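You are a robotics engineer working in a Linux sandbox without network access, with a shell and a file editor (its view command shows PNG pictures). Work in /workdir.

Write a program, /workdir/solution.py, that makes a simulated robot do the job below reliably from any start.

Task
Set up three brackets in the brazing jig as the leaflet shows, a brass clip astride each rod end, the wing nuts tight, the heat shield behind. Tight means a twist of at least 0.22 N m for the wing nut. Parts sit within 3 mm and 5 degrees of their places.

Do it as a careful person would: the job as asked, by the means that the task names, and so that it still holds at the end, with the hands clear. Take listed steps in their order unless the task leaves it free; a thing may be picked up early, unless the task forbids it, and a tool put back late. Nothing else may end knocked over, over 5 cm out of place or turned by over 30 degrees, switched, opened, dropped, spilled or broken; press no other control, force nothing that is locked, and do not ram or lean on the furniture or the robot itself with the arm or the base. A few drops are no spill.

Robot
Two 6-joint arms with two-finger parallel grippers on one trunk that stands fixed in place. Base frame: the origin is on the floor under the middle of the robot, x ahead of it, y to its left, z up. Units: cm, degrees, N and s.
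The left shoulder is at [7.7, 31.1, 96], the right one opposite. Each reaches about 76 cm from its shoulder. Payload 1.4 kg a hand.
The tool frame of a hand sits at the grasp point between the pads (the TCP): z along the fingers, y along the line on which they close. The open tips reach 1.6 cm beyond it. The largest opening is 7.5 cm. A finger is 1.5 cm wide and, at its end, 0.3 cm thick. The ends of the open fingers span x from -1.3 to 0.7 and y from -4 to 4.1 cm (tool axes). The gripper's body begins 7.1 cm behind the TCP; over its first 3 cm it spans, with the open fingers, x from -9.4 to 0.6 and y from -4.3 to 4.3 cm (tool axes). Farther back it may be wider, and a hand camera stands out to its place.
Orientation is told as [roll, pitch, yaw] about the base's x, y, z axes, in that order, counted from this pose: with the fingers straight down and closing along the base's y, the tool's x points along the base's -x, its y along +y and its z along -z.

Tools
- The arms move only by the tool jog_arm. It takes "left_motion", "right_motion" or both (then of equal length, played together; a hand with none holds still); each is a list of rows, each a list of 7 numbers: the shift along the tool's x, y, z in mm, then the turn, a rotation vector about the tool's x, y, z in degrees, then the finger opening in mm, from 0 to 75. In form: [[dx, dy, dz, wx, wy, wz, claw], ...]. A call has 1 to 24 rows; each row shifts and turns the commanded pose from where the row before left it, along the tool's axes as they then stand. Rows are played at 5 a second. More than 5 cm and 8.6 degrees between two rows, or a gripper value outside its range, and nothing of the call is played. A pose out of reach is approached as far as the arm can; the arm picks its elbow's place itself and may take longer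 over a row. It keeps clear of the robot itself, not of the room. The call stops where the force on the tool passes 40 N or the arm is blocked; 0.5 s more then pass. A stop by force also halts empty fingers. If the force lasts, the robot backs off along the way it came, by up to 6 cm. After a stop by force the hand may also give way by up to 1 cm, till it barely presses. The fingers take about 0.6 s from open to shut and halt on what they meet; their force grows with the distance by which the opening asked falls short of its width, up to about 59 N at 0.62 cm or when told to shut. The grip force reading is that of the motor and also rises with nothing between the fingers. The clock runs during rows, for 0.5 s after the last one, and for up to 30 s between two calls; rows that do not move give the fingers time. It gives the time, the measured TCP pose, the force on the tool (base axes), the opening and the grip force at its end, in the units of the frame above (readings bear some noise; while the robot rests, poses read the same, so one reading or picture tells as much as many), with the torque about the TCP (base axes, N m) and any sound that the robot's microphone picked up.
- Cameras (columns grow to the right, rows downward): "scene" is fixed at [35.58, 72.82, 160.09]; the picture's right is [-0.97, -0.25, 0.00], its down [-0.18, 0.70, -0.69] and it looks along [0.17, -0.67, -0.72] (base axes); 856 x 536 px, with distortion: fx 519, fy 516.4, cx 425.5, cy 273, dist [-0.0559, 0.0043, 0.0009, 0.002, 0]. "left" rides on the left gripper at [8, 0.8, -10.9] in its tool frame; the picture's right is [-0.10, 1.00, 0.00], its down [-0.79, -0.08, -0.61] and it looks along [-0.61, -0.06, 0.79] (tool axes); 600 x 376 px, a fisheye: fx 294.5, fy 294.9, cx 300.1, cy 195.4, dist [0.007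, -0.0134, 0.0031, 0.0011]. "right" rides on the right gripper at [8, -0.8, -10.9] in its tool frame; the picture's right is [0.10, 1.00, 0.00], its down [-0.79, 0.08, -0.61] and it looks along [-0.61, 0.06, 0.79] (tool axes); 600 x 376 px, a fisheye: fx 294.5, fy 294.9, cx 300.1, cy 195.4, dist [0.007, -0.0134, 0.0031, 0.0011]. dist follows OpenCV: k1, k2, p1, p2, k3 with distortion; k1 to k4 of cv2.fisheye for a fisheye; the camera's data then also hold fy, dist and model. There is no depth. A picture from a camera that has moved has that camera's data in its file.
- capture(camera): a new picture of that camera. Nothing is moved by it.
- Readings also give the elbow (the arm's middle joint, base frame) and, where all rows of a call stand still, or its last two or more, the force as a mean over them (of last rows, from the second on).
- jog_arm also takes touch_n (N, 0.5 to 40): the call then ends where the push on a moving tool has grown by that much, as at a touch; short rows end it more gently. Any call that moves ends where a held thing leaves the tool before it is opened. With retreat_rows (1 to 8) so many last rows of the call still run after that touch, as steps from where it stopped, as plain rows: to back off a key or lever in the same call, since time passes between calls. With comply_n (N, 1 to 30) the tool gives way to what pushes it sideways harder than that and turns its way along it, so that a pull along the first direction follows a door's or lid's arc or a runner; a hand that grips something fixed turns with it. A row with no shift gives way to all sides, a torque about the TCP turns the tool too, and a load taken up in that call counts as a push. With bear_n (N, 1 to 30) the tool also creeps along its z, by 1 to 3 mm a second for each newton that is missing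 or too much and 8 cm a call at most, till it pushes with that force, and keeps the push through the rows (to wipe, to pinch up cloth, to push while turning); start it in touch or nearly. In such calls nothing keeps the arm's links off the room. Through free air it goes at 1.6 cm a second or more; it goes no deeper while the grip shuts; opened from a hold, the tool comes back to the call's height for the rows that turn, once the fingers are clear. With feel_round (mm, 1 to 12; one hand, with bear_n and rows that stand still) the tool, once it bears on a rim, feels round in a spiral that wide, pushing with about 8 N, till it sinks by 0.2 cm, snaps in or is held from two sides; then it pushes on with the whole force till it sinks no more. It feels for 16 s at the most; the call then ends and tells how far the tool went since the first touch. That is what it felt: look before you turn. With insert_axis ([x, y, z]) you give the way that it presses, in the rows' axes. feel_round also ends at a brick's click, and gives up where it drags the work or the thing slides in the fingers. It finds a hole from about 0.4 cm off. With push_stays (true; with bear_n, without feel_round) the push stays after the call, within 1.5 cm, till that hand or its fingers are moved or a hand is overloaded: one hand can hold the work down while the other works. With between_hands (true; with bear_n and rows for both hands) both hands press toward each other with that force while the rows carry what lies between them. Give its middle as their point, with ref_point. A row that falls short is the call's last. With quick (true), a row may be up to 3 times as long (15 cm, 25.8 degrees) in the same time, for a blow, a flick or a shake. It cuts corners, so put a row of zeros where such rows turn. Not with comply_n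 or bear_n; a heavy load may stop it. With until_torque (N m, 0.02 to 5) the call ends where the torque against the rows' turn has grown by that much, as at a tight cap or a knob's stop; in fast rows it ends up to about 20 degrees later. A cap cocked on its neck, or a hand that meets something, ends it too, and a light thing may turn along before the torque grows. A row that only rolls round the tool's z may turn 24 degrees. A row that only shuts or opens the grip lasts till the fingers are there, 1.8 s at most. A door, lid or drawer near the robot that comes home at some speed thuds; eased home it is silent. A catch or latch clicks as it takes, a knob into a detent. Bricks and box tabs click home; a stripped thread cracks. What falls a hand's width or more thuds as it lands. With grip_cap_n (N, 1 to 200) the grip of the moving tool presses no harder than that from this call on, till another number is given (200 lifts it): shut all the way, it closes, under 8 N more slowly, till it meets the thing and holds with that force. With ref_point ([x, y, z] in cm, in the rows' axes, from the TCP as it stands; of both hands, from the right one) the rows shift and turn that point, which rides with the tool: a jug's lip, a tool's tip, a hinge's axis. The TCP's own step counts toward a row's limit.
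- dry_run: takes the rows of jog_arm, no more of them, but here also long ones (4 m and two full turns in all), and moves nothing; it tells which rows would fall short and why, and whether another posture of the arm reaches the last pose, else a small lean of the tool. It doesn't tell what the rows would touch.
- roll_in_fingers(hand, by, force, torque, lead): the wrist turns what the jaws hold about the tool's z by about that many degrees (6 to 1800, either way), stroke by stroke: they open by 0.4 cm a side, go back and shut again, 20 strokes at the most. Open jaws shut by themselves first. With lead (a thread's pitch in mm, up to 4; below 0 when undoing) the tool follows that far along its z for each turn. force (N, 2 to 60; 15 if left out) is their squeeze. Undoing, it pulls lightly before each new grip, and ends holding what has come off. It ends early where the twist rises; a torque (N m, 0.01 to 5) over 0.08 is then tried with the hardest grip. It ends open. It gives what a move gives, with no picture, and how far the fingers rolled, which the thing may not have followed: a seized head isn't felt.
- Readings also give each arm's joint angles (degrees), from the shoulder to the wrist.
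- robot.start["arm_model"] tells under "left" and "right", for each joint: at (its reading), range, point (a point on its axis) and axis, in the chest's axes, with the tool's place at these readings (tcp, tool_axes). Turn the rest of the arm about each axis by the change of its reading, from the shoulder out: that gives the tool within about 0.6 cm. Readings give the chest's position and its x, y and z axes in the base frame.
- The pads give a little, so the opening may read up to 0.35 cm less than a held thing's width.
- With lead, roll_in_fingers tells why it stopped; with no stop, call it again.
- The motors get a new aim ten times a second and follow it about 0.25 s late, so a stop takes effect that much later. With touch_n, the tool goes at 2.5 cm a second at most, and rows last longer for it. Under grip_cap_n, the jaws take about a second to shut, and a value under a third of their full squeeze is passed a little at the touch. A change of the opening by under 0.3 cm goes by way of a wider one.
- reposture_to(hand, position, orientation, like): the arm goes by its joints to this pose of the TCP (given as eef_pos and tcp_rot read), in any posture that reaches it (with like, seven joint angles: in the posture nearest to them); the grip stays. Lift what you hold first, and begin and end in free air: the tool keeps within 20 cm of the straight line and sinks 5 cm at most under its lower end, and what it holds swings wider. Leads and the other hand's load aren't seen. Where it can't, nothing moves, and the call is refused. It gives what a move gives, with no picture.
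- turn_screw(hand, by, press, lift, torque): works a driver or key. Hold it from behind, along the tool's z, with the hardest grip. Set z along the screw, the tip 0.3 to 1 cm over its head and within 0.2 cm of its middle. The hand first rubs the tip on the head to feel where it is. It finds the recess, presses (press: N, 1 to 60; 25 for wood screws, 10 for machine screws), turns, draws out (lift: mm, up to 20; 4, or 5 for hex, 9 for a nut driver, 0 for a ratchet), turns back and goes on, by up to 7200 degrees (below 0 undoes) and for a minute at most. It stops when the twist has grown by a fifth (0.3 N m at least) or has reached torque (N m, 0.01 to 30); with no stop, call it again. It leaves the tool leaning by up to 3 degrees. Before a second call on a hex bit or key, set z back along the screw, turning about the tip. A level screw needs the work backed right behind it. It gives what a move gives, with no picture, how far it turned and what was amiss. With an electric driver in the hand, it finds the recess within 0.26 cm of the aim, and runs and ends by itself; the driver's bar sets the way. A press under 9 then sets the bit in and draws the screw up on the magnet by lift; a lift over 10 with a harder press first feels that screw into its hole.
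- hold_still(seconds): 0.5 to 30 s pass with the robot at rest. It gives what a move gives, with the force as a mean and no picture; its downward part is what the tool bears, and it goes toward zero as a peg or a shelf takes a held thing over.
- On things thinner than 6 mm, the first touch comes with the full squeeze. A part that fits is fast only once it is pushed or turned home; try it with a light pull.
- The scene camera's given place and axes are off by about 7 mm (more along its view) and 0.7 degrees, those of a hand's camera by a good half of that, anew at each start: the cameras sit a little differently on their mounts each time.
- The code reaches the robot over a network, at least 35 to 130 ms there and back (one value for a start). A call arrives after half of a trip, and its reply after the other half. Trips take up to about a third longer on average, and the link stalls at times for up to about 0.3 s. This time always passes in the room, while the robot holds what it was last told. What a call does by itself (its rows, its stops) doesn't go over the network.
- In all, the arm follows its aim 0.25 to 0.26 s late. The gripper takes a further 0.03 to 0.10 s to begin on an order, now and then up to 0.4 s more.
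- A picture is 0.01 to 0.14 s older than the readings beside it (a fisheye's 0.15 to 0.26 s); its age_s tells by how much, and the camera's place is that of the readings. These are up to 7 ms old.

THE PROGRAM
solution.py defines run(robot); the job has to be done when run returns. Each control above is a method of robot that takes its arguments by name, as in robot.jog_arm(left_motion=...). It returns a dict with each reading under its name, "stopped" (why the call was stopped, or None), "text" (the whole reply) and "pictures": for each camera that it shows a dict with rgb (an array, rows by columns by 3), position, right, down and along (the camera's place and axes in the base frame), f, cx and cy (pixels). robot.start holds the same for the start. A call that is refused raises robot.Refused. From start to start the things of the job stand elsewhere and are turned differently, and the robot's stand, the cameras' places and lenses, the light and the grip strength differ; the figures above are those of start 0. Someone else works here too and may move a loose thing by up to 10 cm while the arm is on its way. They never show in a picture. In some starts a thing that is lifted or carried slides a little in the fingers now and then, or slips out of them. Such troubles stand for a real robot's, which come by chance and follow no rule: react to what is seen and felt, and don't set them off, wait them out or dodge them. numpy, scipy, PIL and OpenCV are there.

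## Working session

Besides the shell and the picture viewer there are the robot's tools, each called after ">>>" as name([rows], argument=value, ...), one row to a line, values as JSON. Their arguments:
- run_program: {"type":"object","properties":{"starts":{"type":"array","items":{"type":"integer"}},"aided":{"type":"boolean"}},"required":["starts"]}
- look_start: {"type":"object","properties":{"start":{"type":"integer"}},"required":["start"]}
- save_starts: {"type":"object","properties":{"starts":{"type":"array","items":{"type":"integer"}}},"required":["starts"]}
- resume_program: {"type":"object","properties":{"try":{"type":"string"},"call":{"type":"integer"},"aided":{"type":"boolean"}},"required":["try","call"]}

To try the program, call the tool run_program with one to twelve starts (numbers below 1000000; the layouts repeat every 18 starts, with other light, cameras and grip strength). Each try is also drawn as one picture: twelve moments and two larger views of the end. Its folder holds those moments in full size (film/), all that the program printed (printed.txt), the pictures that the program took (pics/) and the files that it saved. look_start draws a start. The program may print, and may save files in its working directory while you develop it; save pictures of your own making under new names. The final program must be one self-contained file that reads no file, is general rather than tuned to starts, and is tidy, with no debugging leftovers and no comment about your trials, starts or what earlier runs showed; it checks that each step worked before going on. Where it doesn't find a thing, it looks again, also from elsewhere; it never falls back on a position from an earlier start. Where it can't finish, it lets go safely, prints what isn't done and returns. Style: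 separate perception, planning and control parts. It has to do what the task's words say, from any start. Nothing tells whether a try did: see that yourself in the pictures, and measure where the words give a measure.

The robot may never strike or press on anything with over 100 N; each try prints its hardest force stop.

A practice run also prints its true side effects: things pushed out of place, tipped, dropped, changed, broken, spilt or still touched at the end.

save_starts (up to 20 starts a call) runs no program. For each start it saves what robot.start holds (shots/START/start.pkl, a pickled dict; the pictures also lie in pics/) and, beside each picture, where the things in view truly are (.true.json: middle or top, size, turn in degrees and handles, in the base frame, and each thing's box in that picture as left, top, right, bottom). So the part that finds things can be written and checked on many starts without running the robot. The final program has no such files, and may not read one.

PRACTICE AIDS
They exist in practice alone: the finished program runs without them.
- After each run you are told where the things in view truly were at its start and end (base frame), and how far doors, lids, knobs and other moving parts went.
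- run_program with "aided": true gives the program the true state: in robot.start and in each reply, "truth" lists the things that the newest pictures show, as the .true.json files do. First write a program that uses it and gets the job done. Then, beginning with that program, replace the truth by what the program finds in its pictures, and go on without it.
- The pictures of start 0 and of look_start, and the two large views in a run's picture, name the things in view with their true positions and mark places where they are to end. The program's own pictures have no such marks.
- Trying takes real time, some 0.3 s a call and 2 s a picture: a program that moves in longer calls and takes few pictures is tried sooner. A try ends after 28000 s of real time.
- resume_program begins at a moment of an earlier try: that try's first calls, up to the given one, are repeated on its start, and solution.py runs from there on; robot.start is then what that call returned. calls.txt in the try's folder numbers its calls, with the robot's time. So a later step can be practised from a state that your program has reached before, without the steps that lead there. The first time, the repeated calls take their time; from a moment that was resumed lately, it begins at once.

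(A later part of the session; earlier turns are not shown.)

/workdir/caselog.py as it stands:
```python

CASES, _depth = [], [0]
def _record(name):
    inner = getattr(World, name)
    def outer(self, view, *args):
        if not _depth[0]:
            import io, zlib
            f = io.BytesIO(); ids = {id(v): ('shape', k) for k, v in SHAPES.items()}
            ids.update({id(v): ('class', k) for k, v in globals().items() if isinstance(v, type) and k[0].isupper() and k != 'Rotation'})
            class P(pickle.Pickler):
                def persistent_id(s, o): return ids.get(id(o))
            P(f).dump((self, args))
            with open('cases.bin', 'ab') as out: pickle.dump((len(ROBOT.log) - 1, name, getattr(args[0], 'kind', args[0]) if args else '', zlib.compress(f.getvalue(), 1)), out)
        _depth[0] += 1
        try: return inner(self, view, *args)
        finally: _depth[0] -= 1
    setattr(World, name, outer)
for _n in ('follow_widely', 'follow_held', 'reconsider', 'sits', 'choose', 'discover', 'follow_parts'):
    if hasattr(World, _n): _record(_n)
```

```bash
cd /workdir; ls; wc -l src/*; cat build.sh; cat ed.py
```

```text
__pycache__
bak
build.sh
cal.pkl
cams0.pkl
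caselog.py
cases.py
ctl.pkl
dev.py
devlog.py
e.py
ed.py
fing.pkl
jig1.pkl
jig3.pkl
jigs.pkl
lib0.py
live
looks.py
mkstate.py
mont.py
notes.py
old
ov.py
pf.pkl
pf2.pkl
pics
pv.py
replay.py
rp.py
runs
s.py
shots
sim0.py
solution.py
src
st.py
start0
t22.py
t30.py
t31.py
t40.py
t41.py
t42.py
t43.py
t44.py
t45.py
t46.py
t47.py
t48.py
t49.py
t50.py
t51.py
t52.py
t53.py
t54.py
t55.py
t56.py
t57.py
t58.py
t59.py
t60.py
t61.py
t62.py
t63.py
v
x9.py
xa.py
xb.py
xc.py
   234 src/a_geometry.py
   203 src/b_models.py
   285 src/c_vision.py
   182 src/d_belief.py
   457 src/e_world.py
   523 src/f_planning.py
   257 src/g_control.py
   411 src/h_job.py
   322 src/i_job.py
  2874 total
#!/bin/bash
# build.sh x1.py : dev build;  build.sh : final build
cd /workdir
if [ -n "$1" ]; then cat src/[a-z]_*.py > solution.py; echo >> solution.py; echo "def run_job(robot): return _job(robot)
_job = globals().get('run')" >> solution.py; cat "$@" devlog.py caselog.py >> solution.py; else cat src/[a-z]_*.py > solution.py; fi
python3 -m py_compile solution.py && wc -l solution.py
def sub(f,a,b,c=1):
    f='/workdir/'+f if '/' in f or f.endswith('.py') else __import__('glob').glob('/workdir/src/'+f+'_*.py')[0]
    s=open(f).read(); assert a in s,(f,a); open(f,'w').write(s.replace(a,b,c))
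def cut(f,a,b,new):
    "replace from the start of a up to (not including) b; b=None: to the end"
    f='/workdir/'+f if '/' in f or f.endswith('.py') else __import__('glob').glob('/workdir/src/'+f+'_*.py')[0]
    s=open(f).read(); i=s.index(a); j=len(s) if b is None else s.index(b,i+1); open(f,'w').write(s[:i]+new+s[j:])
```

```bash
cd /workdir; cat src/i_job.py
```

```text
# =============================================================================
# Control: the wing nuts, the heat shield and the whole job
# =============================================================================

class Tightener:
    """Runs a wing nut down stroke by stroke, with the hand swinging round the stud."""

    TORQUE = 0.5
    LIFT = 2.0

    def __init__(self, world, scout):
        self.world, self.scout = world, scout

    def gauge(self, arm, nut, seat, expected):
        """How high a nut is seen over its seat; None if it is not seen on its stud."""
        jig = self.world.jig
        poses = [jig.pose @ seat @ flat_pose(0, 0, expected, yaw) for yaw in range(0, 180, 15)]
        seen = self.world.choose(self.scout.look(arm), nut, poses, spread_of(0.1, 4.0))
        *aside, height = (inverse(jig.pose @ seat) @ nut.pose)[:3, 3]
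        note("nut", pose_step(inverse(jig.pose @ seat) @ nut.pose), tilt_of(nut.pose))
        return height if seen and np.linalg.norm(aside) < 0.25 else None

    def tighten(self, nut):
        world, seat, height = self.world, seats("nut")[nut.seat], THREAD
        sweep = best_sweep(world, nut, carry(world.jig.pose @ seat, np.zeros(3)))
        if sweep is None:
            raise Trouble("a nut is out of reach")
        arm = self.scout.use(sweep.side)

        def grip(azimuth, lift=0.0):
            return nut_grip(carry(world.jig.pose @ seat, (max(height, 0) + lift) * Z), azimuth, sweep.tilt)

        def way_to(azimuth, step, lift=0.0):
            now = yaw_of(arm.tool @ pose(turn=DOWN))
            return [grip(angle, lift) for angle in np.linspace(now, azimuth, 2 + int(abs(now - azimuth) / step))]

        def twist(step, claw=None, **options):
            arm.swing(way_to(sweep.last, step)[1:], claw, until_torque=self.TORQUE, **options)
            note("stroke", arm.hand.opening, yaw_of(arm.tool @ pose(turn=DOWN)), arm.reply[arm.side + "_moment"][2])
            return "torque grew" in arm.stop

        arm.travel(grip(sweep.first, self.LIFT), NUT_OPENING)
        firm, doubts = False, 0
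        for stroke in range(45):
            if firm or stroke % 4 == 0:
                seen = self.gauge(arm, nut, seat, max(height, 0))
                if firm and seen is not None and seen < 0.15:
                    return
                height, doubts = height if seen is None else seen, doubts + (firm or seen is None)
                if doubts > 3:
                    break
            arm.reach(grip(sweep.first))
            firm = twist(12, 0.0, quick=True) and twist(5)
            height -= 0.05
            arm.set_claw(NUT_OPENING)
            back = way_to(sweep.first, 18, self.LIFT)
            arm.swing([between(arm.tool, back[0], 0.5), back[0], *back, back[-1]], quick=True)
        raise Trouble("a nut would not run down tight")


class Shielder:
    """Stands the heat shield in the forks."""

    def __init__(self, world, scout, handler):
        self.world, self.scout, self.handler = world, scout, handler

    def right(self, arm, shield, plan):
        """Push a shield that leans in the forks upright with the near finger, so that it drops in."""
        jig = self.world.jig
        first, start = arm.tool, near_tip(arm.tool, 1.3)
        self.world.let_go(shield, jig)
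        for share, opening in ((0.3, 2.3), (0.65, 2.8), (1.0, RIGHTING_OPENING)):
            last = jig.pose @ righting_tool(plan.grip, plan.last_lean, opening)
            tool = between(first, last, share)
            tip = start + share * (near_tip(last, opening) - start)
            arm.reach(shifted(tool, tip - near_tip(tool, opening)), 1.5 * Arm.GENTLE, opening)
            note("right", carry(inverse(jig.pose), near_tip(arm.tool, opening)))
        for _ in range(3):
            short = near_tip(last, opening) - near_tip(arm.tool, opening)
            if short[0] > 0.1:
                arm.creep(short)
        arm.reach(shifted(arm.tool, 3.5 * unit(Z - arm.tool[:3, 2])))
        shield.restart(jig.pose @ seats("shield")[0], spread_of(*PLAY["shield"]))

    def lower(self, arm, shield, lean):
        """Put one end into its fork and push it against the wall there, so that the other end clears its own."""
        jig, end = self.world.jig, 1 if arm.side == "left" else -1
        level, tipped, corner = in_forks(lean), one_end_in_forks(lean, end), end * SHIELD_END * Y
        entry = fork_entry(lean)
        for attempt in range(3):
            self.handler.insert(arm, shield, shifted(tipped, -0.45 * end * Y), entry, Handler.AIMS[attempt:])
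            arm.bear_on(jig.pose @ tipped, [(corner, 4 * end * Y - 2 * Z)])
            note("wall", pose_step(inverse(jig.pose @ tipped) @ shield.pose))
            arm.bear_on(jig.pose @ level, [(corner, 3 * end * Y - 1.5 * Z), (-corner, -Z)])
            note("level", pose_step(inverse(jig.pose @ level) @ shield.pose))
            arm.bear_on(jig.pose @ level, [(corner, -0.5 * Z), (-corner, -0.5 * Z)])
            self.handler.check_hold(arm, shield)
            note("level", pose_step(inverse(jig.pose @ level) @ shield.pose))
            ahead, _, height = (shield.pose - jig.pose @ level)[:3, 3]
            if abs(ahead) < 0.6 and height < 0.5 * entry + 0.1:
                return
            arm.reach(above(arm.hand, shifted(arm.tool, (entry - height + 0.5) * Z), 0.6))
        raise Trouble("the shield would not go into the forks")

    def push_home(self, shield):
        """Push the raised end of a cocked shield off the wall of its fork."""
        world, end = self.world, 1 if shield.local[2, 1] > 0 else -1
        push = end_push(world, shield, end)
        if push is None:
            raise Trouble("the shield is cocked, and its raised end is out of reach")
        arm, touch, inward = self.scout.use(push[0]), inverse(shield.pose) @ push[1], -end * world.jig.pose[:3, 1]
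        arm.travel(shifted(shield.pose @ touch, 2.0 * Z - 1.2 * inward), 0.0)
        world.follow(self.scout.look(arm), shield)
        arm.reach(shifted(shield.pose @ touch, -0.6 * inward))
        lap = end * (inverse(world.jig.pose) @ shield.pose)[1, 3]
        joints = arm.hand.readings_for(shifted(shield.pose @ touch, max(lap, 0.2) * inward))[0]
        aim = joints + arm.give(joints, PAD[0], 2.0 * inward)
        arm.play([*np.linspace(arm.aim, aim, 9)[1:], aim, aim])
        note("push", end, lap, pose_step(inverse(shield.pose @ touch) @ arm.tool))
        arm.reach(shifted(arm.tool, -1.5 * inward))

    def carry_over(self, shield):
        """Take the shield out of its holders and put it into the forks."""
        world, handler = self.world, self.handler
        plan, origin = plan_shield(world, shield, 2.5) or plan_shield(world, shield, 0.5), shield.pose
        if plan is None:
            raise Trouble("the shield is out of reach")
        note("shield", plan.side, plan.grip[:3, 3], plan[2:])
        tool = leaned(shield.pose, plan.first_lean, SHIELD_TOP - 1) @ plan.grip
        arm = handler.pick(shield, Leg(plan.side, Grasp(plan.grip, 1.2, 0.0), tool, 3.0, None, 0.0))
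        save(JOBS[-1])
        try:
            self.lower(arm, shield, plan.lean)
        except Trouble:
            if arm.held:
                handler.put_back(arm, shield, origin, tool)
            raise
        if plan.lean > 5:
            self.right(arm, shield, plan)
        else:
            handler.release(arm, shield)
        save(JOBS[-1])

    def locate(self, shield):
        """See whether the shield stands in the forks or in its holders, first where it was last."""
        world = self.world
        jig, board = world.jig, world.all("sheet board")[0]
        places = [(jig, [seats("shield")[0], cocked(1), cocked(-1)]), (board, [IN_HOLDERS])]
        places.sort(key=lambda place: distance(place[0].pose @ place[1][0], shield.pose))
        for (fixture, poses), turn in itertools.product(places, (-15, 15)):
            view = self.scout.look_at("left", carry(fixture.pose @ poses[0], shield.shape.middle), 24, turn)
            if view and world.recognise(view, shield, fixture, poses, spread_of((0.1, 0.25 if fixture is jig else 1.2, 0.1), 1.0)):
                return fixture
        raise Trouble("the shield stands neither in its holders nor in the forks")

    def set_up(self, shield):
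        world, problem = self.world, "the shield would not sit"
        for _ in range(7):
            in_jig = self.locate(shield) is world.jig
            note("shield seen", in_jig, pose_step(shield.local))
            if in_jig and alike("shield", shield.local, seats("shield")[0], 0.28, 2.5):
                shield.seat = 0
                return
            try:
                if in_jig:
                    self.push_home(shield)
                else:
                    self.carry_over(shield)
            except Trouble as trouble:
                note("trouble", str(trouble))
                problem = str(trouble)
        raise Trouble(problem)


class Job:
    """The steps of the leaflet."""

    def __init__(self, robot):
        self.world = World(robot.start)
        self.arms = {side: Arm(robot, self.world, side) for side in SHOULDERS}
        self.scout = Scout(self.world, self.arms)
        self.handler = Handler(self.world, self.scout)
        self.tightener = Tightener(self.world, self.scout)
        self.shielder = Shielder(self.world, self.scout, self.handler)
        self.slider = Slider(self.world, self.scout)
        self.undone, self.cleared, self.tows = {}, [], 0

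    def draw_sheet_board(self, ahead):
        """Bring what lies some way ahead of that board's middle within easy reach."""
        board = self.world.all("sheet board")[0]
        self.slider.draw(board, board_shift(self.world, board, ahead))

    def free_strap(self):
        """Make a strap that lies behind the jig easier to take: first draw the board beside it away, then the strap."""
        far = [strap for strap in self.world.loose("strap") if lies_behind(self.world, strap)]
        if not far:
            return False
        board = self.world.all(Scout.BOARDS[self.scout.side_for(far[0].centre)])[0]
        if board.pose[0, 3] > self.world.jig.pose[0, 3] - 7 and board not in self.cleared:
            self.cleared.append(board)
            self.slider.draw(board, -10.0 * X)
            return True
        self.tows += 1
        return self.tows < 5 and self.slider.tow(far[0])

    def next_move(self, kind, index):
        """A loose part and the first leg of its way to a seat."""
        world, spots, checked = self.world, iter(self.scout.spots(kind)), []
        while True:
            move = next_leg(world, kind, world.jig.pose @ landing(kind, index))
            if move is not None and not is_awkward(world, *move):
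                return move
            doubted = [thing for thing in world.loose(kind) if thing not in checked]
            if doubted:
                checked.append(doubted[0])
                self.scout.look_closely(doubted[0])
            elif self.scout.missing(kind) and self.scout.search(kind, spots):
                continue
            elif kind == "strap" and self.free_strap():
                continue
            elif move is not None:
                return move
            elif not self.scout.search(kind, spots):
                raise Trouble(f"a {kind} lies out of reach" if world.loose(kind) else f"no further {kind} was found")

    def fill(self, kind, index):
        """Bring a part to one seat."""
        save(self)
        for _ in range(10):
            thing, leg = self.next_move(kind, index)
            note("leg", kind, index, leg.side, leg.cost, thing.centre, 180 - tilt_of(leg.tool), leg.grasp.width)
            try:
                self.handler.move(thing, leg, index)
            except Trouble as trouble:
                note("trouble", str(trouble))
                thing.failures += 1
            if thing.seat is not None:
                return thing
            if thing not in self.world.things:
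                self.scout.search_near(thing)
        raise Trouble(f"a {kind} would not sit")

    def step(self, kind):
        """One step of the leaflet, at each station where the steps before it were done."""
        for index, seat in enumerate(seats(kind)):
            station = station_of(seat)
            if station in self.undone or any(thing.seat == index for thing in self.world.all(kind)):
                continue
            try:
                thing = self.fill(kind, index)
                if kind == "nut":
                    save(self)
                    self.tightener.tighten(thing)
                if kind == "sheet" and self.world.loose(kind):
                    self.draw_sheet_board(PEDESTALS[-1] - 1.5)
            except Trouble as trouble:
                self.undone[station] = f"from its {kind} on: {trouble}"

    def inspect(self, *kinds):
        """Look over the stations again; gives the parts that are no longer seen on their seats."""
        world, amiss = self.world, []
        for station, y in STATION_NAMES.items():
            doubted = [thing for thing in world.all(*kinds)
                       if thing.seat is not None and station_of(seats(thing.kind)[thing.seat]) == station]
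            for turn in (0, 25):
                view = doubted and self.scout.look_at("left" if y > -1 else "right", carry(world.jig.pose, (-3, y, 1)), 16, turn)
                if view:
                    doubted = [thing for thing in doubted if not world.sits(view, thing, seats(thing.kind)[thing.seat])]
            amiss += doubted
        note("amiss", [thing.kind for thing in amiss])
        return amiss

    def mend_clips(self):
        for _ in range(2):
            amiss = [thing for thing in self.inspect("clip", "strap") if thing.kind == "clip"]
            if not amiss:
                return
            for clip in amiss:
                clip.seat = None
            self.step("clip")

    def do(self):
        self.scout.survey()
        for kind in ("sheet", "rod", "clip"):
            self.step(kind)
        self.mend_clips()
        self.step("strap")
        self.slider.restore(self.world.all("rod board")[0])
        self.step("nut")
        self.mend_clips()
        save(self)
        try:
            self.draw_sheet_board(IN_HOLDERS[0, 3] + 3.0)
            self.shielder.set_up(self.world.all("shield")[0])
        except Trouble as trouble:
            self.undone["the heat shield"] = str(trouble)
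        save(self)
        for thing in self.inspect("sheet", "rod", "clip", "strap"):
            self.undone.setdefault(station_of(seats(thing.kind)[thing.seat]), f"its {thing.kind} seems out of place")

    def tidy(self):
        """Put the boards back and take the hands away."""
        for board in list(self.slider.homes):
            if not self.slider.restore(board):
                self.undone["the " + board.kind] = "it is not back in its place"
        for arm in self.arms.values():
            arm.park()


def run(robot):
    job = Job(robot)
    for part in (job.do, job.tidy):
        try:
            part()
        except Trouble as trouble:
            job.undone["the job" if part == job.do else "tidying up"] = str(trouble)
    for what, why in job.undone.items():
        print(f"Not done: {what}, {why}.")
    if not job.undone:
        print("The three brackets are set up, the nuts are tight and the shield stands behind them.")
```

```bash
cd /workdir; cat src/h_job.py
```

```text
# =============================================================================
# Control: finding, taking and placing parts
# =============================================================================

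class Scout:
    """Takes the hand cameras to where they see what is needed."""

    BOARDS = {"left": "sheet board", "right": "rod board"}
    STOCK = {"left": ("sheet", "clip", "shield"), "right": ("rod", "strap", "nut")}
    # Spots ahead of the jig's middle and toward a board's side, with a turn of the hand toward the jig.
    ROUND_THE_JIG = ((-16, 46, 0), (-17, 13, 0), (16, 20, 25), (-2, 48, 0), (-19, 30, 0), (0, 0, 0), (-17, -10, 0),
                     (16, 40, 0), (-6, -34, 0))

    def __init__(self, world, arms):
        self.world, self.arms = world, arms

    def use(self, side):
        """One arm, with the other one parked."""
        for other, arm in self.arms.items():
            if other != side:
                arm.park()
        return self.arms[side]

    def look(self, arm):
        """A view from where an arm is, with the arm's errors corrected by it."""
        view = arm.view()
        self.world.follow_fingers(view)
        self.world.follow_fixtures(view)
        return view

    def look_at(self, side, spot, near, turn=0.0, level=84.0):
        arm = self.use(side)
        tool = viewpoint(arm.hand, self.world.terrain(), np.array(spot, float), near, turn, level)
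        if tool is None:
            return None
        arm.travel(tool, 7.5)
        return self.look(arm)

    def find_fixture(self, side, kind, spot, height, ys, yaws):
        for turn, ahead, near in ((0, 0, 34), (20, 8, 38), (-20, -6, 30), (0, 4, 42)):
            view = self.look_at(side, spot + ahead * X, near, turn, 93.0)
            if view and self.world.find_fixture(view, kind, height, (36, 72), ys, yaws):
                return
        raise Trouble(f"the {kind} was not found")

    def survey(self):
        """Find the jig, the boards and what lies on them; this also calibrates both arms."""
        world = self.world
        for arm in self.arms.values():
            arm.park()
        self.find_fixture("left", "jig", np.array([50.0, 0.0, JIG_TOP]), JIG_TOP, (-18, 18), [0])
        for side, sign in (("right", -1), ("left", 1)):
            self.look_at(side, world.jig.centre, 26, 0, 91.0)
            beside = world.jig.pose[:3, 3] + (-5, 34 * sign, BOARD - JIG_TOP)
            self.find_fixture(side, self.BOARDS[side], beside, BOARD, (beside[1] - 12, beside[1] + 12), [-4, 0, 4])
            board = world.all(self.BOARDS[side])[0]
            for ahead in (8, -1, -10):
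                view = self.look_at(side, carry(board.pose, ahead * X), 20)
                if view:
                    world.follow_parts(view)
                    for kind in filter(self.missing, self.STOCK[side]):
                        world.discover(view, kind, carry(board.pose, ahead * X), (9, 12), [UPRIGHT])

    def missing(self, kind):
        return KINDS[kind][0] > sum(thing.seat is not None or thing.merit > 0.58 for thing in self.world.all(kind))

    def spots(self, kind):
        """Where to look for a part that has not been seen, the likelier places first, each with a turn of the hand."""
        side = "left" if kind in self.STOCK["left"] else "right"
        sign, jig = 1 if side == "left" else -1, self.world.jig.pose[:3, 3]
        board = self.world.all(self.BOARDS[side])[0]
        on_board = [(carry(board.pose, ahead * X), 0) for ahead in (-7, 7)]
        round_it = [(jig + (x, sign * y, 0), -sign * turn) for x, y, turn in self.ROUND_THE_JIG]
        spots = round_it[:5] + on_board + round_it[5:] if kind == "strap" else on_board + round_it
        return spots + [(spot, 30 * sign if turn == 0 else 0) for spot, turn in spots]

    def side_for(self, spot):
        return "left" if spot[1] > self.world.jig.centre[1] else "right"

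    def look_closely(self, thing):
        """Check how a loose part lies."""
        view, thing.revised = self.look_at(self.side_for(thing.centre), thing.centre, 15), False
        if view:
            self.world.reconsider(view, thing)

    def search(self, kind, spots):
        """Look at spots in turn till a part of a kind shows."""
        world = self.world
        for spot, turn in spots:
            spot = np.r_[spot[:2], world.terrain().at(spot)]
            view = self.look_at(self.side_for(spot), spot, 22, turn, 86.0)
            if view:
                world.follow_parts(view)
                for attitudes in [UPRIGHT], KINDS[kind][2][1:]:
                    found = world.discover(view, kind, spot, (24, 24) if kind == "strap" else (12, 12), attitudes, True)
                    for thing in found:
                        if thing.merit < 0.72:
                            self.look_closely(thing)
                    if found and any(thing in world.things for thing in found):
                        return True
                    if found:
                        break
        return False

    def search_near(self, thing):
        """Look for a part round the place where it was lost."""
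        aside = ((0, 0, 0), (-6, 0, 30), (0, 8, -30), (0, -8, 30), (6, 0, -30))
        known = self.world.all(thing.kind)
        self.search(thing.kind, [(thing.centre + (x, y, 0), turn) for x, y, turn in aside])
        for found in self.world.all(thing.kind):
            if found not in known:
                found.failures = thing.failures

    def sits(self, arm, thing, seat):
        """Whether a part is seen on a seat, from where an arm is or else from a better place."""
        if self.world.sits(self.look(arm), thing, seat):
            return True
        view = self.look_at(arm.side, thing.centre, 14, 20)
        return view is not None and self.world.sits(view, thing, seat)


class Slider:
    """Slides things along the table."""

    def __init__(self, world, scout):
        self.world, self.scout = world, scout
        self.homes = {}

    def shift_board(self, board, goal):
        """Slide a board till its middle is at a goal. Tells if it is there."""
        world, side = self.world, self.scout.side_for(board.centre)
        for _ in range(3):
            shift = (goal - board.pose[:3, 3]) * (1, 1, 0)
            handle = best_handle(world, world.hands[side], board, shift) if abs(shift[0]) > 1.2 else None
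            if handle is None:
                break
            arm = self.scout.use(side)
            arm.travel(shifted(board.pose @ handle.tool, Handler.HOVER * Z), handle.opening)
            self.scout.look(arm)
            arm.reach(shifted(board.pose @ handle.tool, 0.1 * Z))
            if handle.width:
                arm.set_claw(handle.width - 0.58)
            note("handle", arm.hand.opening, pose_step(inverse(board.pose @ handle.tool) @ arm.tool))
            if not handle.width or abs(arm.hand.opening - handle.width) < 0.35:
                gap = unit(shift) * (0.0 if handle.width else 0.45)
                start = shifted(arm.tool, gap)
                arm.drag(shift + gap)
                world.slide(board, arm.tool @ inverse(start), start)
            arm.set_claw(handle.opening)
            arm.rise(Handler.HOVER)
            self.scout.look_at(side, board.centre, 28)
            note("board", board.pose[:3, 3], yaw_of(board.pose))
        return np.linalg.norm((goal - board.pose[:3, 3])[:2]) < 3.0

    def draw(self, board, shift):
        """Shift a board for the time being."""
        self.homes.setdefault(board, board.pose[:3, 3].copy())
        self.shift_board(board, board.pose[:3, 3] + shift)

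    def tow(self, strap):
        """Draw a strap out from behind the jig with the finger tips. Tells if there was a way to try."""
        world, plan = self.world, plan_tow(self.world, strap)
        if plan is None:
            return False
        arm, touch = self.scout.use(plan.side), inverse(strap.pose) @ plan.tool
        note("tow", touch[:3, 3], carry(touch, PAD[0]), plan.shift)
        arm.travel(shifted(plan.tool, 2.0 * Z), 0.0)
        if world.reconsider(self.scout.look(arm), strap) and distance(strap.pose @ touch, plan.tool) < 1.0:
            arm.sink(lambda: carry(strap.pose @ touch, PAD[0]) - carry(arm.tool, PAD[0]), 0.35, 0.1, 0.2)
            start = arm.tool
            arm.play([arm.aim + share * arm.bearing(arm.readings, -2.0) for share in (0.5, 1, 1)])
            note("tow down", carry(inverse(strap.pose) @ arm.tool, PAD[0]))
            arm.drag(plan.shift, 2.5)
            arm.rise(Handler.HOVER)
            world.lose(strap)
            strap.local = shifted(strap.pose, (arm.tool - start)[:3, 3] * (1, 1, 0))
            self.scout.search_near(strap)
        return True

    def restore(self, board):
        """Put a board back where it stood. Tells if it is there."""
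        return board not in self.homes or self.shift_board(board, self.homes[board])


class Handler:
    """Takes a part and puts it down."""

    HOVER = 2.5
    SQUEEZE = 0.4
    SLIDE = spread_of((0.4, 0.02, 0.4), (1.5, 8.0, 1.5))
    # How far above its place a part first meets the jig.
    ENTRY = {"sheet": 1.0, "rod": 1.1, "clip": 0.6, "strap": 2.15, "nut": 0.48}
    # From how far above its place it finds its own way.
    ENOUGH = {"sheet": 0.55, "shield": 0.6}
    # Where to aim, try by try: toward the wrist, since a part that is pressed skids away from it, and sideways.
    AIMS = ((0.06, 0), (0.03, 0), (0.2, 0), (-0.12, 0), (0.05, 0.17), (0.05, -0.17))

    def __init__(self, world, scout):
        self.world, self.scout = world, scout

    def approach(self, thing, leg):
        """Bring the open fingers round a part; they are lined up before they pass its top."""
        world, arm = self.world, self.scout.use(leg.side)
        planned, grasp = thing.pose, inverse(thing.pose) @ leg.tool
        top = carry(planned, thing.shape.corners)[:, 2].max()
        entry = min(top - carry(leg.tool, finger_points(leg.opening))[:, 2].min(), 1.3)
        arm.travel(shifted(leg.tool, self.HOVER * Z), leg.opening)
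        for height, shift in ((entry + 0.45, 0.8), (0.0, 1.0)):
            if not world.reconsider(self.scout.look(arm), thing):
                raise Trouble(f"a {thing.kind} is not where it was seen")
            if distance(thing.pose @ grasp, planned @ grasp) > shift or angle_between(thing.pose, planned) > 10 * shift:
                raise Trouble(f"a {thing.kind} lies otherwise than it seemed")
            if height:
                arm.reach(shifted(thing.pose @ grasp, height * Z))

        def miss():
            return carry(thing.pose @ grasp, PAD[0]) - carry(arm.tool, PAD[0])

        pressed = arm.sink(miss, entry, 0.2, 0.4)
        if miss()[2] < -0.25:
            pressed = arm.sink(miss, entry, 0.2, 0.4)
        if is_rolled(thing, leg.tool):
            # The lower finger stays on the table as it closes.
            arm.swing([shifted(thing.pose @ grasp, -0.15 * Z)] * 2, press=0.8)
            note("rolled", miss())
        elif pressed > 0.3:
            arm.relax()
        return arm

    def pick(self, thing, leg):
        world, arm, kind, width = self.world, self.approach(thing, leg), thing.kind, leg.grasp.width
        rolled = is_rolled(thing, leg.tool)
        arm.set_claw({"clip": 0.6, "shield": 0.5}.get(kind, width - self.SQUEEZE))
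        opening = arm.hand.opening
        note("grip", kind, width, opening, arm.reply[arm.side + "_grip_force"], pose_step(inverse(thing.pose @ leg.grasp.tool) @ arm.tool))
        world.failed_picks.append(arm.tool)
        if opening < arm.claw + 0.12:
            arm.set_claw(leg.opening)
            arm.rise(self.HOVER)
            raise Trouble(f"the fingers missed a {kind}")
        crosswise = kind == "clip" and tilt_of(thing.pose) < 15 and (opening > 1.035) != (width > 1.1)
        world.take_hold(arm.hand, thing, leg.grasp.tool if opening < width + 0.07 or crosswise else None)
        if crosswise:
            thing.turn_axes(flat_pose(0, 0, 0, 90))
        if rolled:
            thing.loosen(spread_of(0.15, 10.0), pose(carry(arm.tool, PAD[0])))
        arm.rise(self.HOVER + (kind == "shield"))
        self.check_hold(arm, thing)
        world.failed_picks.pop()
        return arm

    def check_hold(self, arm, thing):
        """Look where a held part is now; it may have slid in the fingers."""
        view = self.scout.look(arm)
        thing.loosen(spread_of((0.03, 0.01, 0.03), (0.1, 0.7, 0.1)), arm.tool)
        if thing.kind == "shield":
            fit = self.world.follow(view, thing, 0.6)
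        elif thing.kind == "clip":
            # It is too small to show how far from the camera it is, so it is taken to slide only up or down.
            down = np.r_[0.4 * arm.tool[2, :3], 0, 0, 0]
            doubt = spread_of((0.05, 0.02, 0.05), (1.5, 8.0, 1.5)) + np.outer(down, down)
            fit = self.world.follow_widely(view, thing, doubt, pose(thing.centre, arm.tool[:3, :3]))
        else:
            fit = self.world.follow_widely(view, thing, self.SLIDE, arm.tool)
        note("held", thing.kind, fit and fit.merit, pose_step(thing.local))

    def insert(self, arm, thing, local, entry, aims):
        """Bring a held part down to a pose of the jig's frame and leave it pressed there."""
        jig, terrain = self.world.jig, self.world.terrain()

        def tool_for(height):
            return shifted(jig.pose @ local, height * Z + aside) @ inverse(thing.local)

        def miss():
            way = (jig.pose @ local - thing.pose)[:3, 3]
            return way + aside * np.clip(-way[2] / min(entry, 0.6), 0, 1)

        def check_reach():
            body = carry(tool_for(0), BODY_POINTS)
            if arm.hand.readings_for(tool_for(0))[1] < -1 or (body[:, 2] < terrain.at(body) - 0.3).any():
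                raise OutOfReach(f"the place of a {thing.kind} is out of reach")

        aside = np.zeros(3)
        check_reach()
        arm.travel(above(arm.hand, tool_for(entry + 0.7), 1.5))
        self.check_hold(arm, thing)
        for inward, sideways in aims:
            wristward = unit((arm.hand.base.pose - arm.tool)[:3, 3] * (1, 1, 0))
            aside = inward * wristward + sideways * np.cross(Z, wristward)
            for _ in range(3):
                check_reach()
                arm.reach(tool_for(entry + 0.7))
                self.check_hold(arm, thing)
                note("miss", -miss(), pose_step(inverse(jig.pose @ local) @ thing.pose)[3:])
                if np.linalg.norm(miss()[:2]) < 0.5 and angle_between(thing.pose, jig.pose @ local) < 2.5:
                    break
            arm.sink(miss, entry, 0.1)
            self.check_hold(arm, thing)
            note("down", pose_step(inverse(jig.pose @ local) @ thing.pose))
            if -miss()[2] < self.ENOUGH.get(thing.kind, 0.25) and angle_between(thing.pose, jig.pose @ local) < 7:
                return
            arm.reach(above(arm.hand, tool_for(entry + 0.9), 0.6))
            thing.loosen(0.1 * self.SLIDE, arm.tool)
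            self.check_hold(arm, thing)
        raise Trouble(f"a {thing.kind} would not go in")

    def release(self, arm, thing):
        if np.abs(arm.aim - arm.readings).max() > 1.0:
            arm.relax()
        self.world.let_go(thing, self.world.jig)
        arm.set_claw(opening_for(arm.hand.opening + 0.1))
        arm.rise(self.HOVER)

    def bring(self, arm, thing, goal):
        """Bring a held part down on a level spot, or onto a seat where it is not to stay."""
        local = inverse(self.world.jig.pose) @ goal
        if any(distance(local, seat) < 0.3 for seat in seats(thing.kind)):
            self.insert(arm, thing, local, self.ENTRY.get(thing.kind, 2.8), self.AIMS)
        else:
            self.insert(arm, thing, local, 2.0 if thing.kind == "shield" else 0.1, self.AIMS[:1])

    def put_back(self, arm, thing, origin, tool):
        """Let go of a held part where it was taken; if it has turned in the fingers, with the hand as it was then."""
        down, planned = False, origin @ inverse(thing.local)
        if distance(planned, tool) < 2.0 and angle_between(planned, tool) < 12 or thing.kind == "shield":
            with contextlib.suppress(Trouble):
                self.bring(arm, thing, origin)
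                down = True
        if not arm.held:
            return
        if not down:
            arm.travel(shifted(tool, (self.HOVER + 1) * Z))
            arm.sink(lambda: (tool - arm.tool)[:3, 3], self.HOVER, 1.0, 0.4)
        self.release(arm, thing)
        self.world.reconsider(self.scout.look(arm), thing)

    def onward(self, arm, thing, leg, goal):
        """Where to bring a part that has been taken: as was planned, unless it lies otherwise in the fingers."""
        as_planned = alike(thing.kind, thing.local, inverse(leg.grasp.tool), 0.35, 8)
        as_planned &= angle_between(thing.local, inverse(leg.grasp.tool)) < 90
        if not as_planned or arm.hand.readings_for(leg.goal @ inverse(thing.local))[1] < 1:
            leg = Carrier(self.world, thing).best(goal)
        if leg is None:
            raise Trouble(f"a {thing.kind} is held awkwardly")
        return leg.goal

    def start_thread(self, arm, nut):
        """Twist a held nut onto its stud, as far as the arm can follow."""
        foot, tools = nut.pose[:3, 3], []
        upright = pose(foot, rot(Z, yaw_of(nut.pose))) @ inverse(nut.local)
        for angle in range(7, 120, 7):
            tools.append(turned(upright, rot(Z, -angle), foot))
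        free = np.isfinite(tool_costs(arm.hand, self.world.terrain(), np.array(tools), *np.full((2, len(tools)), arm.hand.opening + 1.2)))
        note("twist", 7 * np.r_[free, False].argmin())
        arm.swing(tools[:max(np.r_[free, False].argmin(), 8)], press=0.6, until_torque=0.4)

    def set_clip(self, arm, clip, local):
        """Put a clip on its rod and slide it along to its place.

        A clip that stands on its sheet, but is seen above it, is farther from the camera than it seems.
        """
        self.insert(arm, clip, shifted(local, -0.07 * X), self.ENTRY["clip"], self.AIMS)
        for _ in range(3):
            ahead, _, height = (clip.pose - self.world.jig.pose @ local)[:3, 3]
            ahead += 1.5 * np.clip(height, -0.05, 0.18)
            note("slide", ahead, height)
            if abs(ahead) < 0.12:
                break
            arm.creep(-ahead * X)
            self.check_hold(arm, clip)

    def deliver(self, arm, thing, leg, place):
        """Bring a held part to a place of the jig's frame, or else down on the way there. Tells which."""
        seat = self.world.jig.pose @ place
        goal = self.onward(arm, thing, leg, seat)
        if distance(goal, seat) > 0.1:
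            self.bring(arm, thing, goal)
            return False
        local = inverse(self.world.jig.pose) @ goal
        if thing.kind == "clip":
            self.set_clip(arm, thing, local)
        else:
            self.insert(arm, thing, local, self.ENTRY[thing.kind], self.AIMS)
        return True

    def move(self, thing, leg, index):
        """Take a part and put it on a seat, or down on the way there."""
        world, kind, origin, place = self.world, thing.kind, thing.pose, landing(thing.kind, index)
        local = inverse(world.jig.pose) @ leg.goal
        arm = self.pick(thing, leg)
        try:
            try:
                final = self.deliver(arm, thing, leg._replace(goal=world.jig.pose @ local), place)
            except OutOfReach:
                note("trouble", "plan anew")
                final = self.deliver(arm, thing, leg._replace(goal=world.jig.pose @ local), place)
        except Trouble:
            if arm.held:
                self.put_back(arm, thing, origin, leg.tool)
            raise
        if final and kind == "nut":
            self.start_thread(arm, thing)
        self.release(arm, thing)
        if not final:
            world.reconsider(self.scout.look(arm), thing)
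        elif self.scout.sits(arm, thing, place):
            thing.seat = index
        else:
            raise Trouble(f"a {kind} does not sit right")
```

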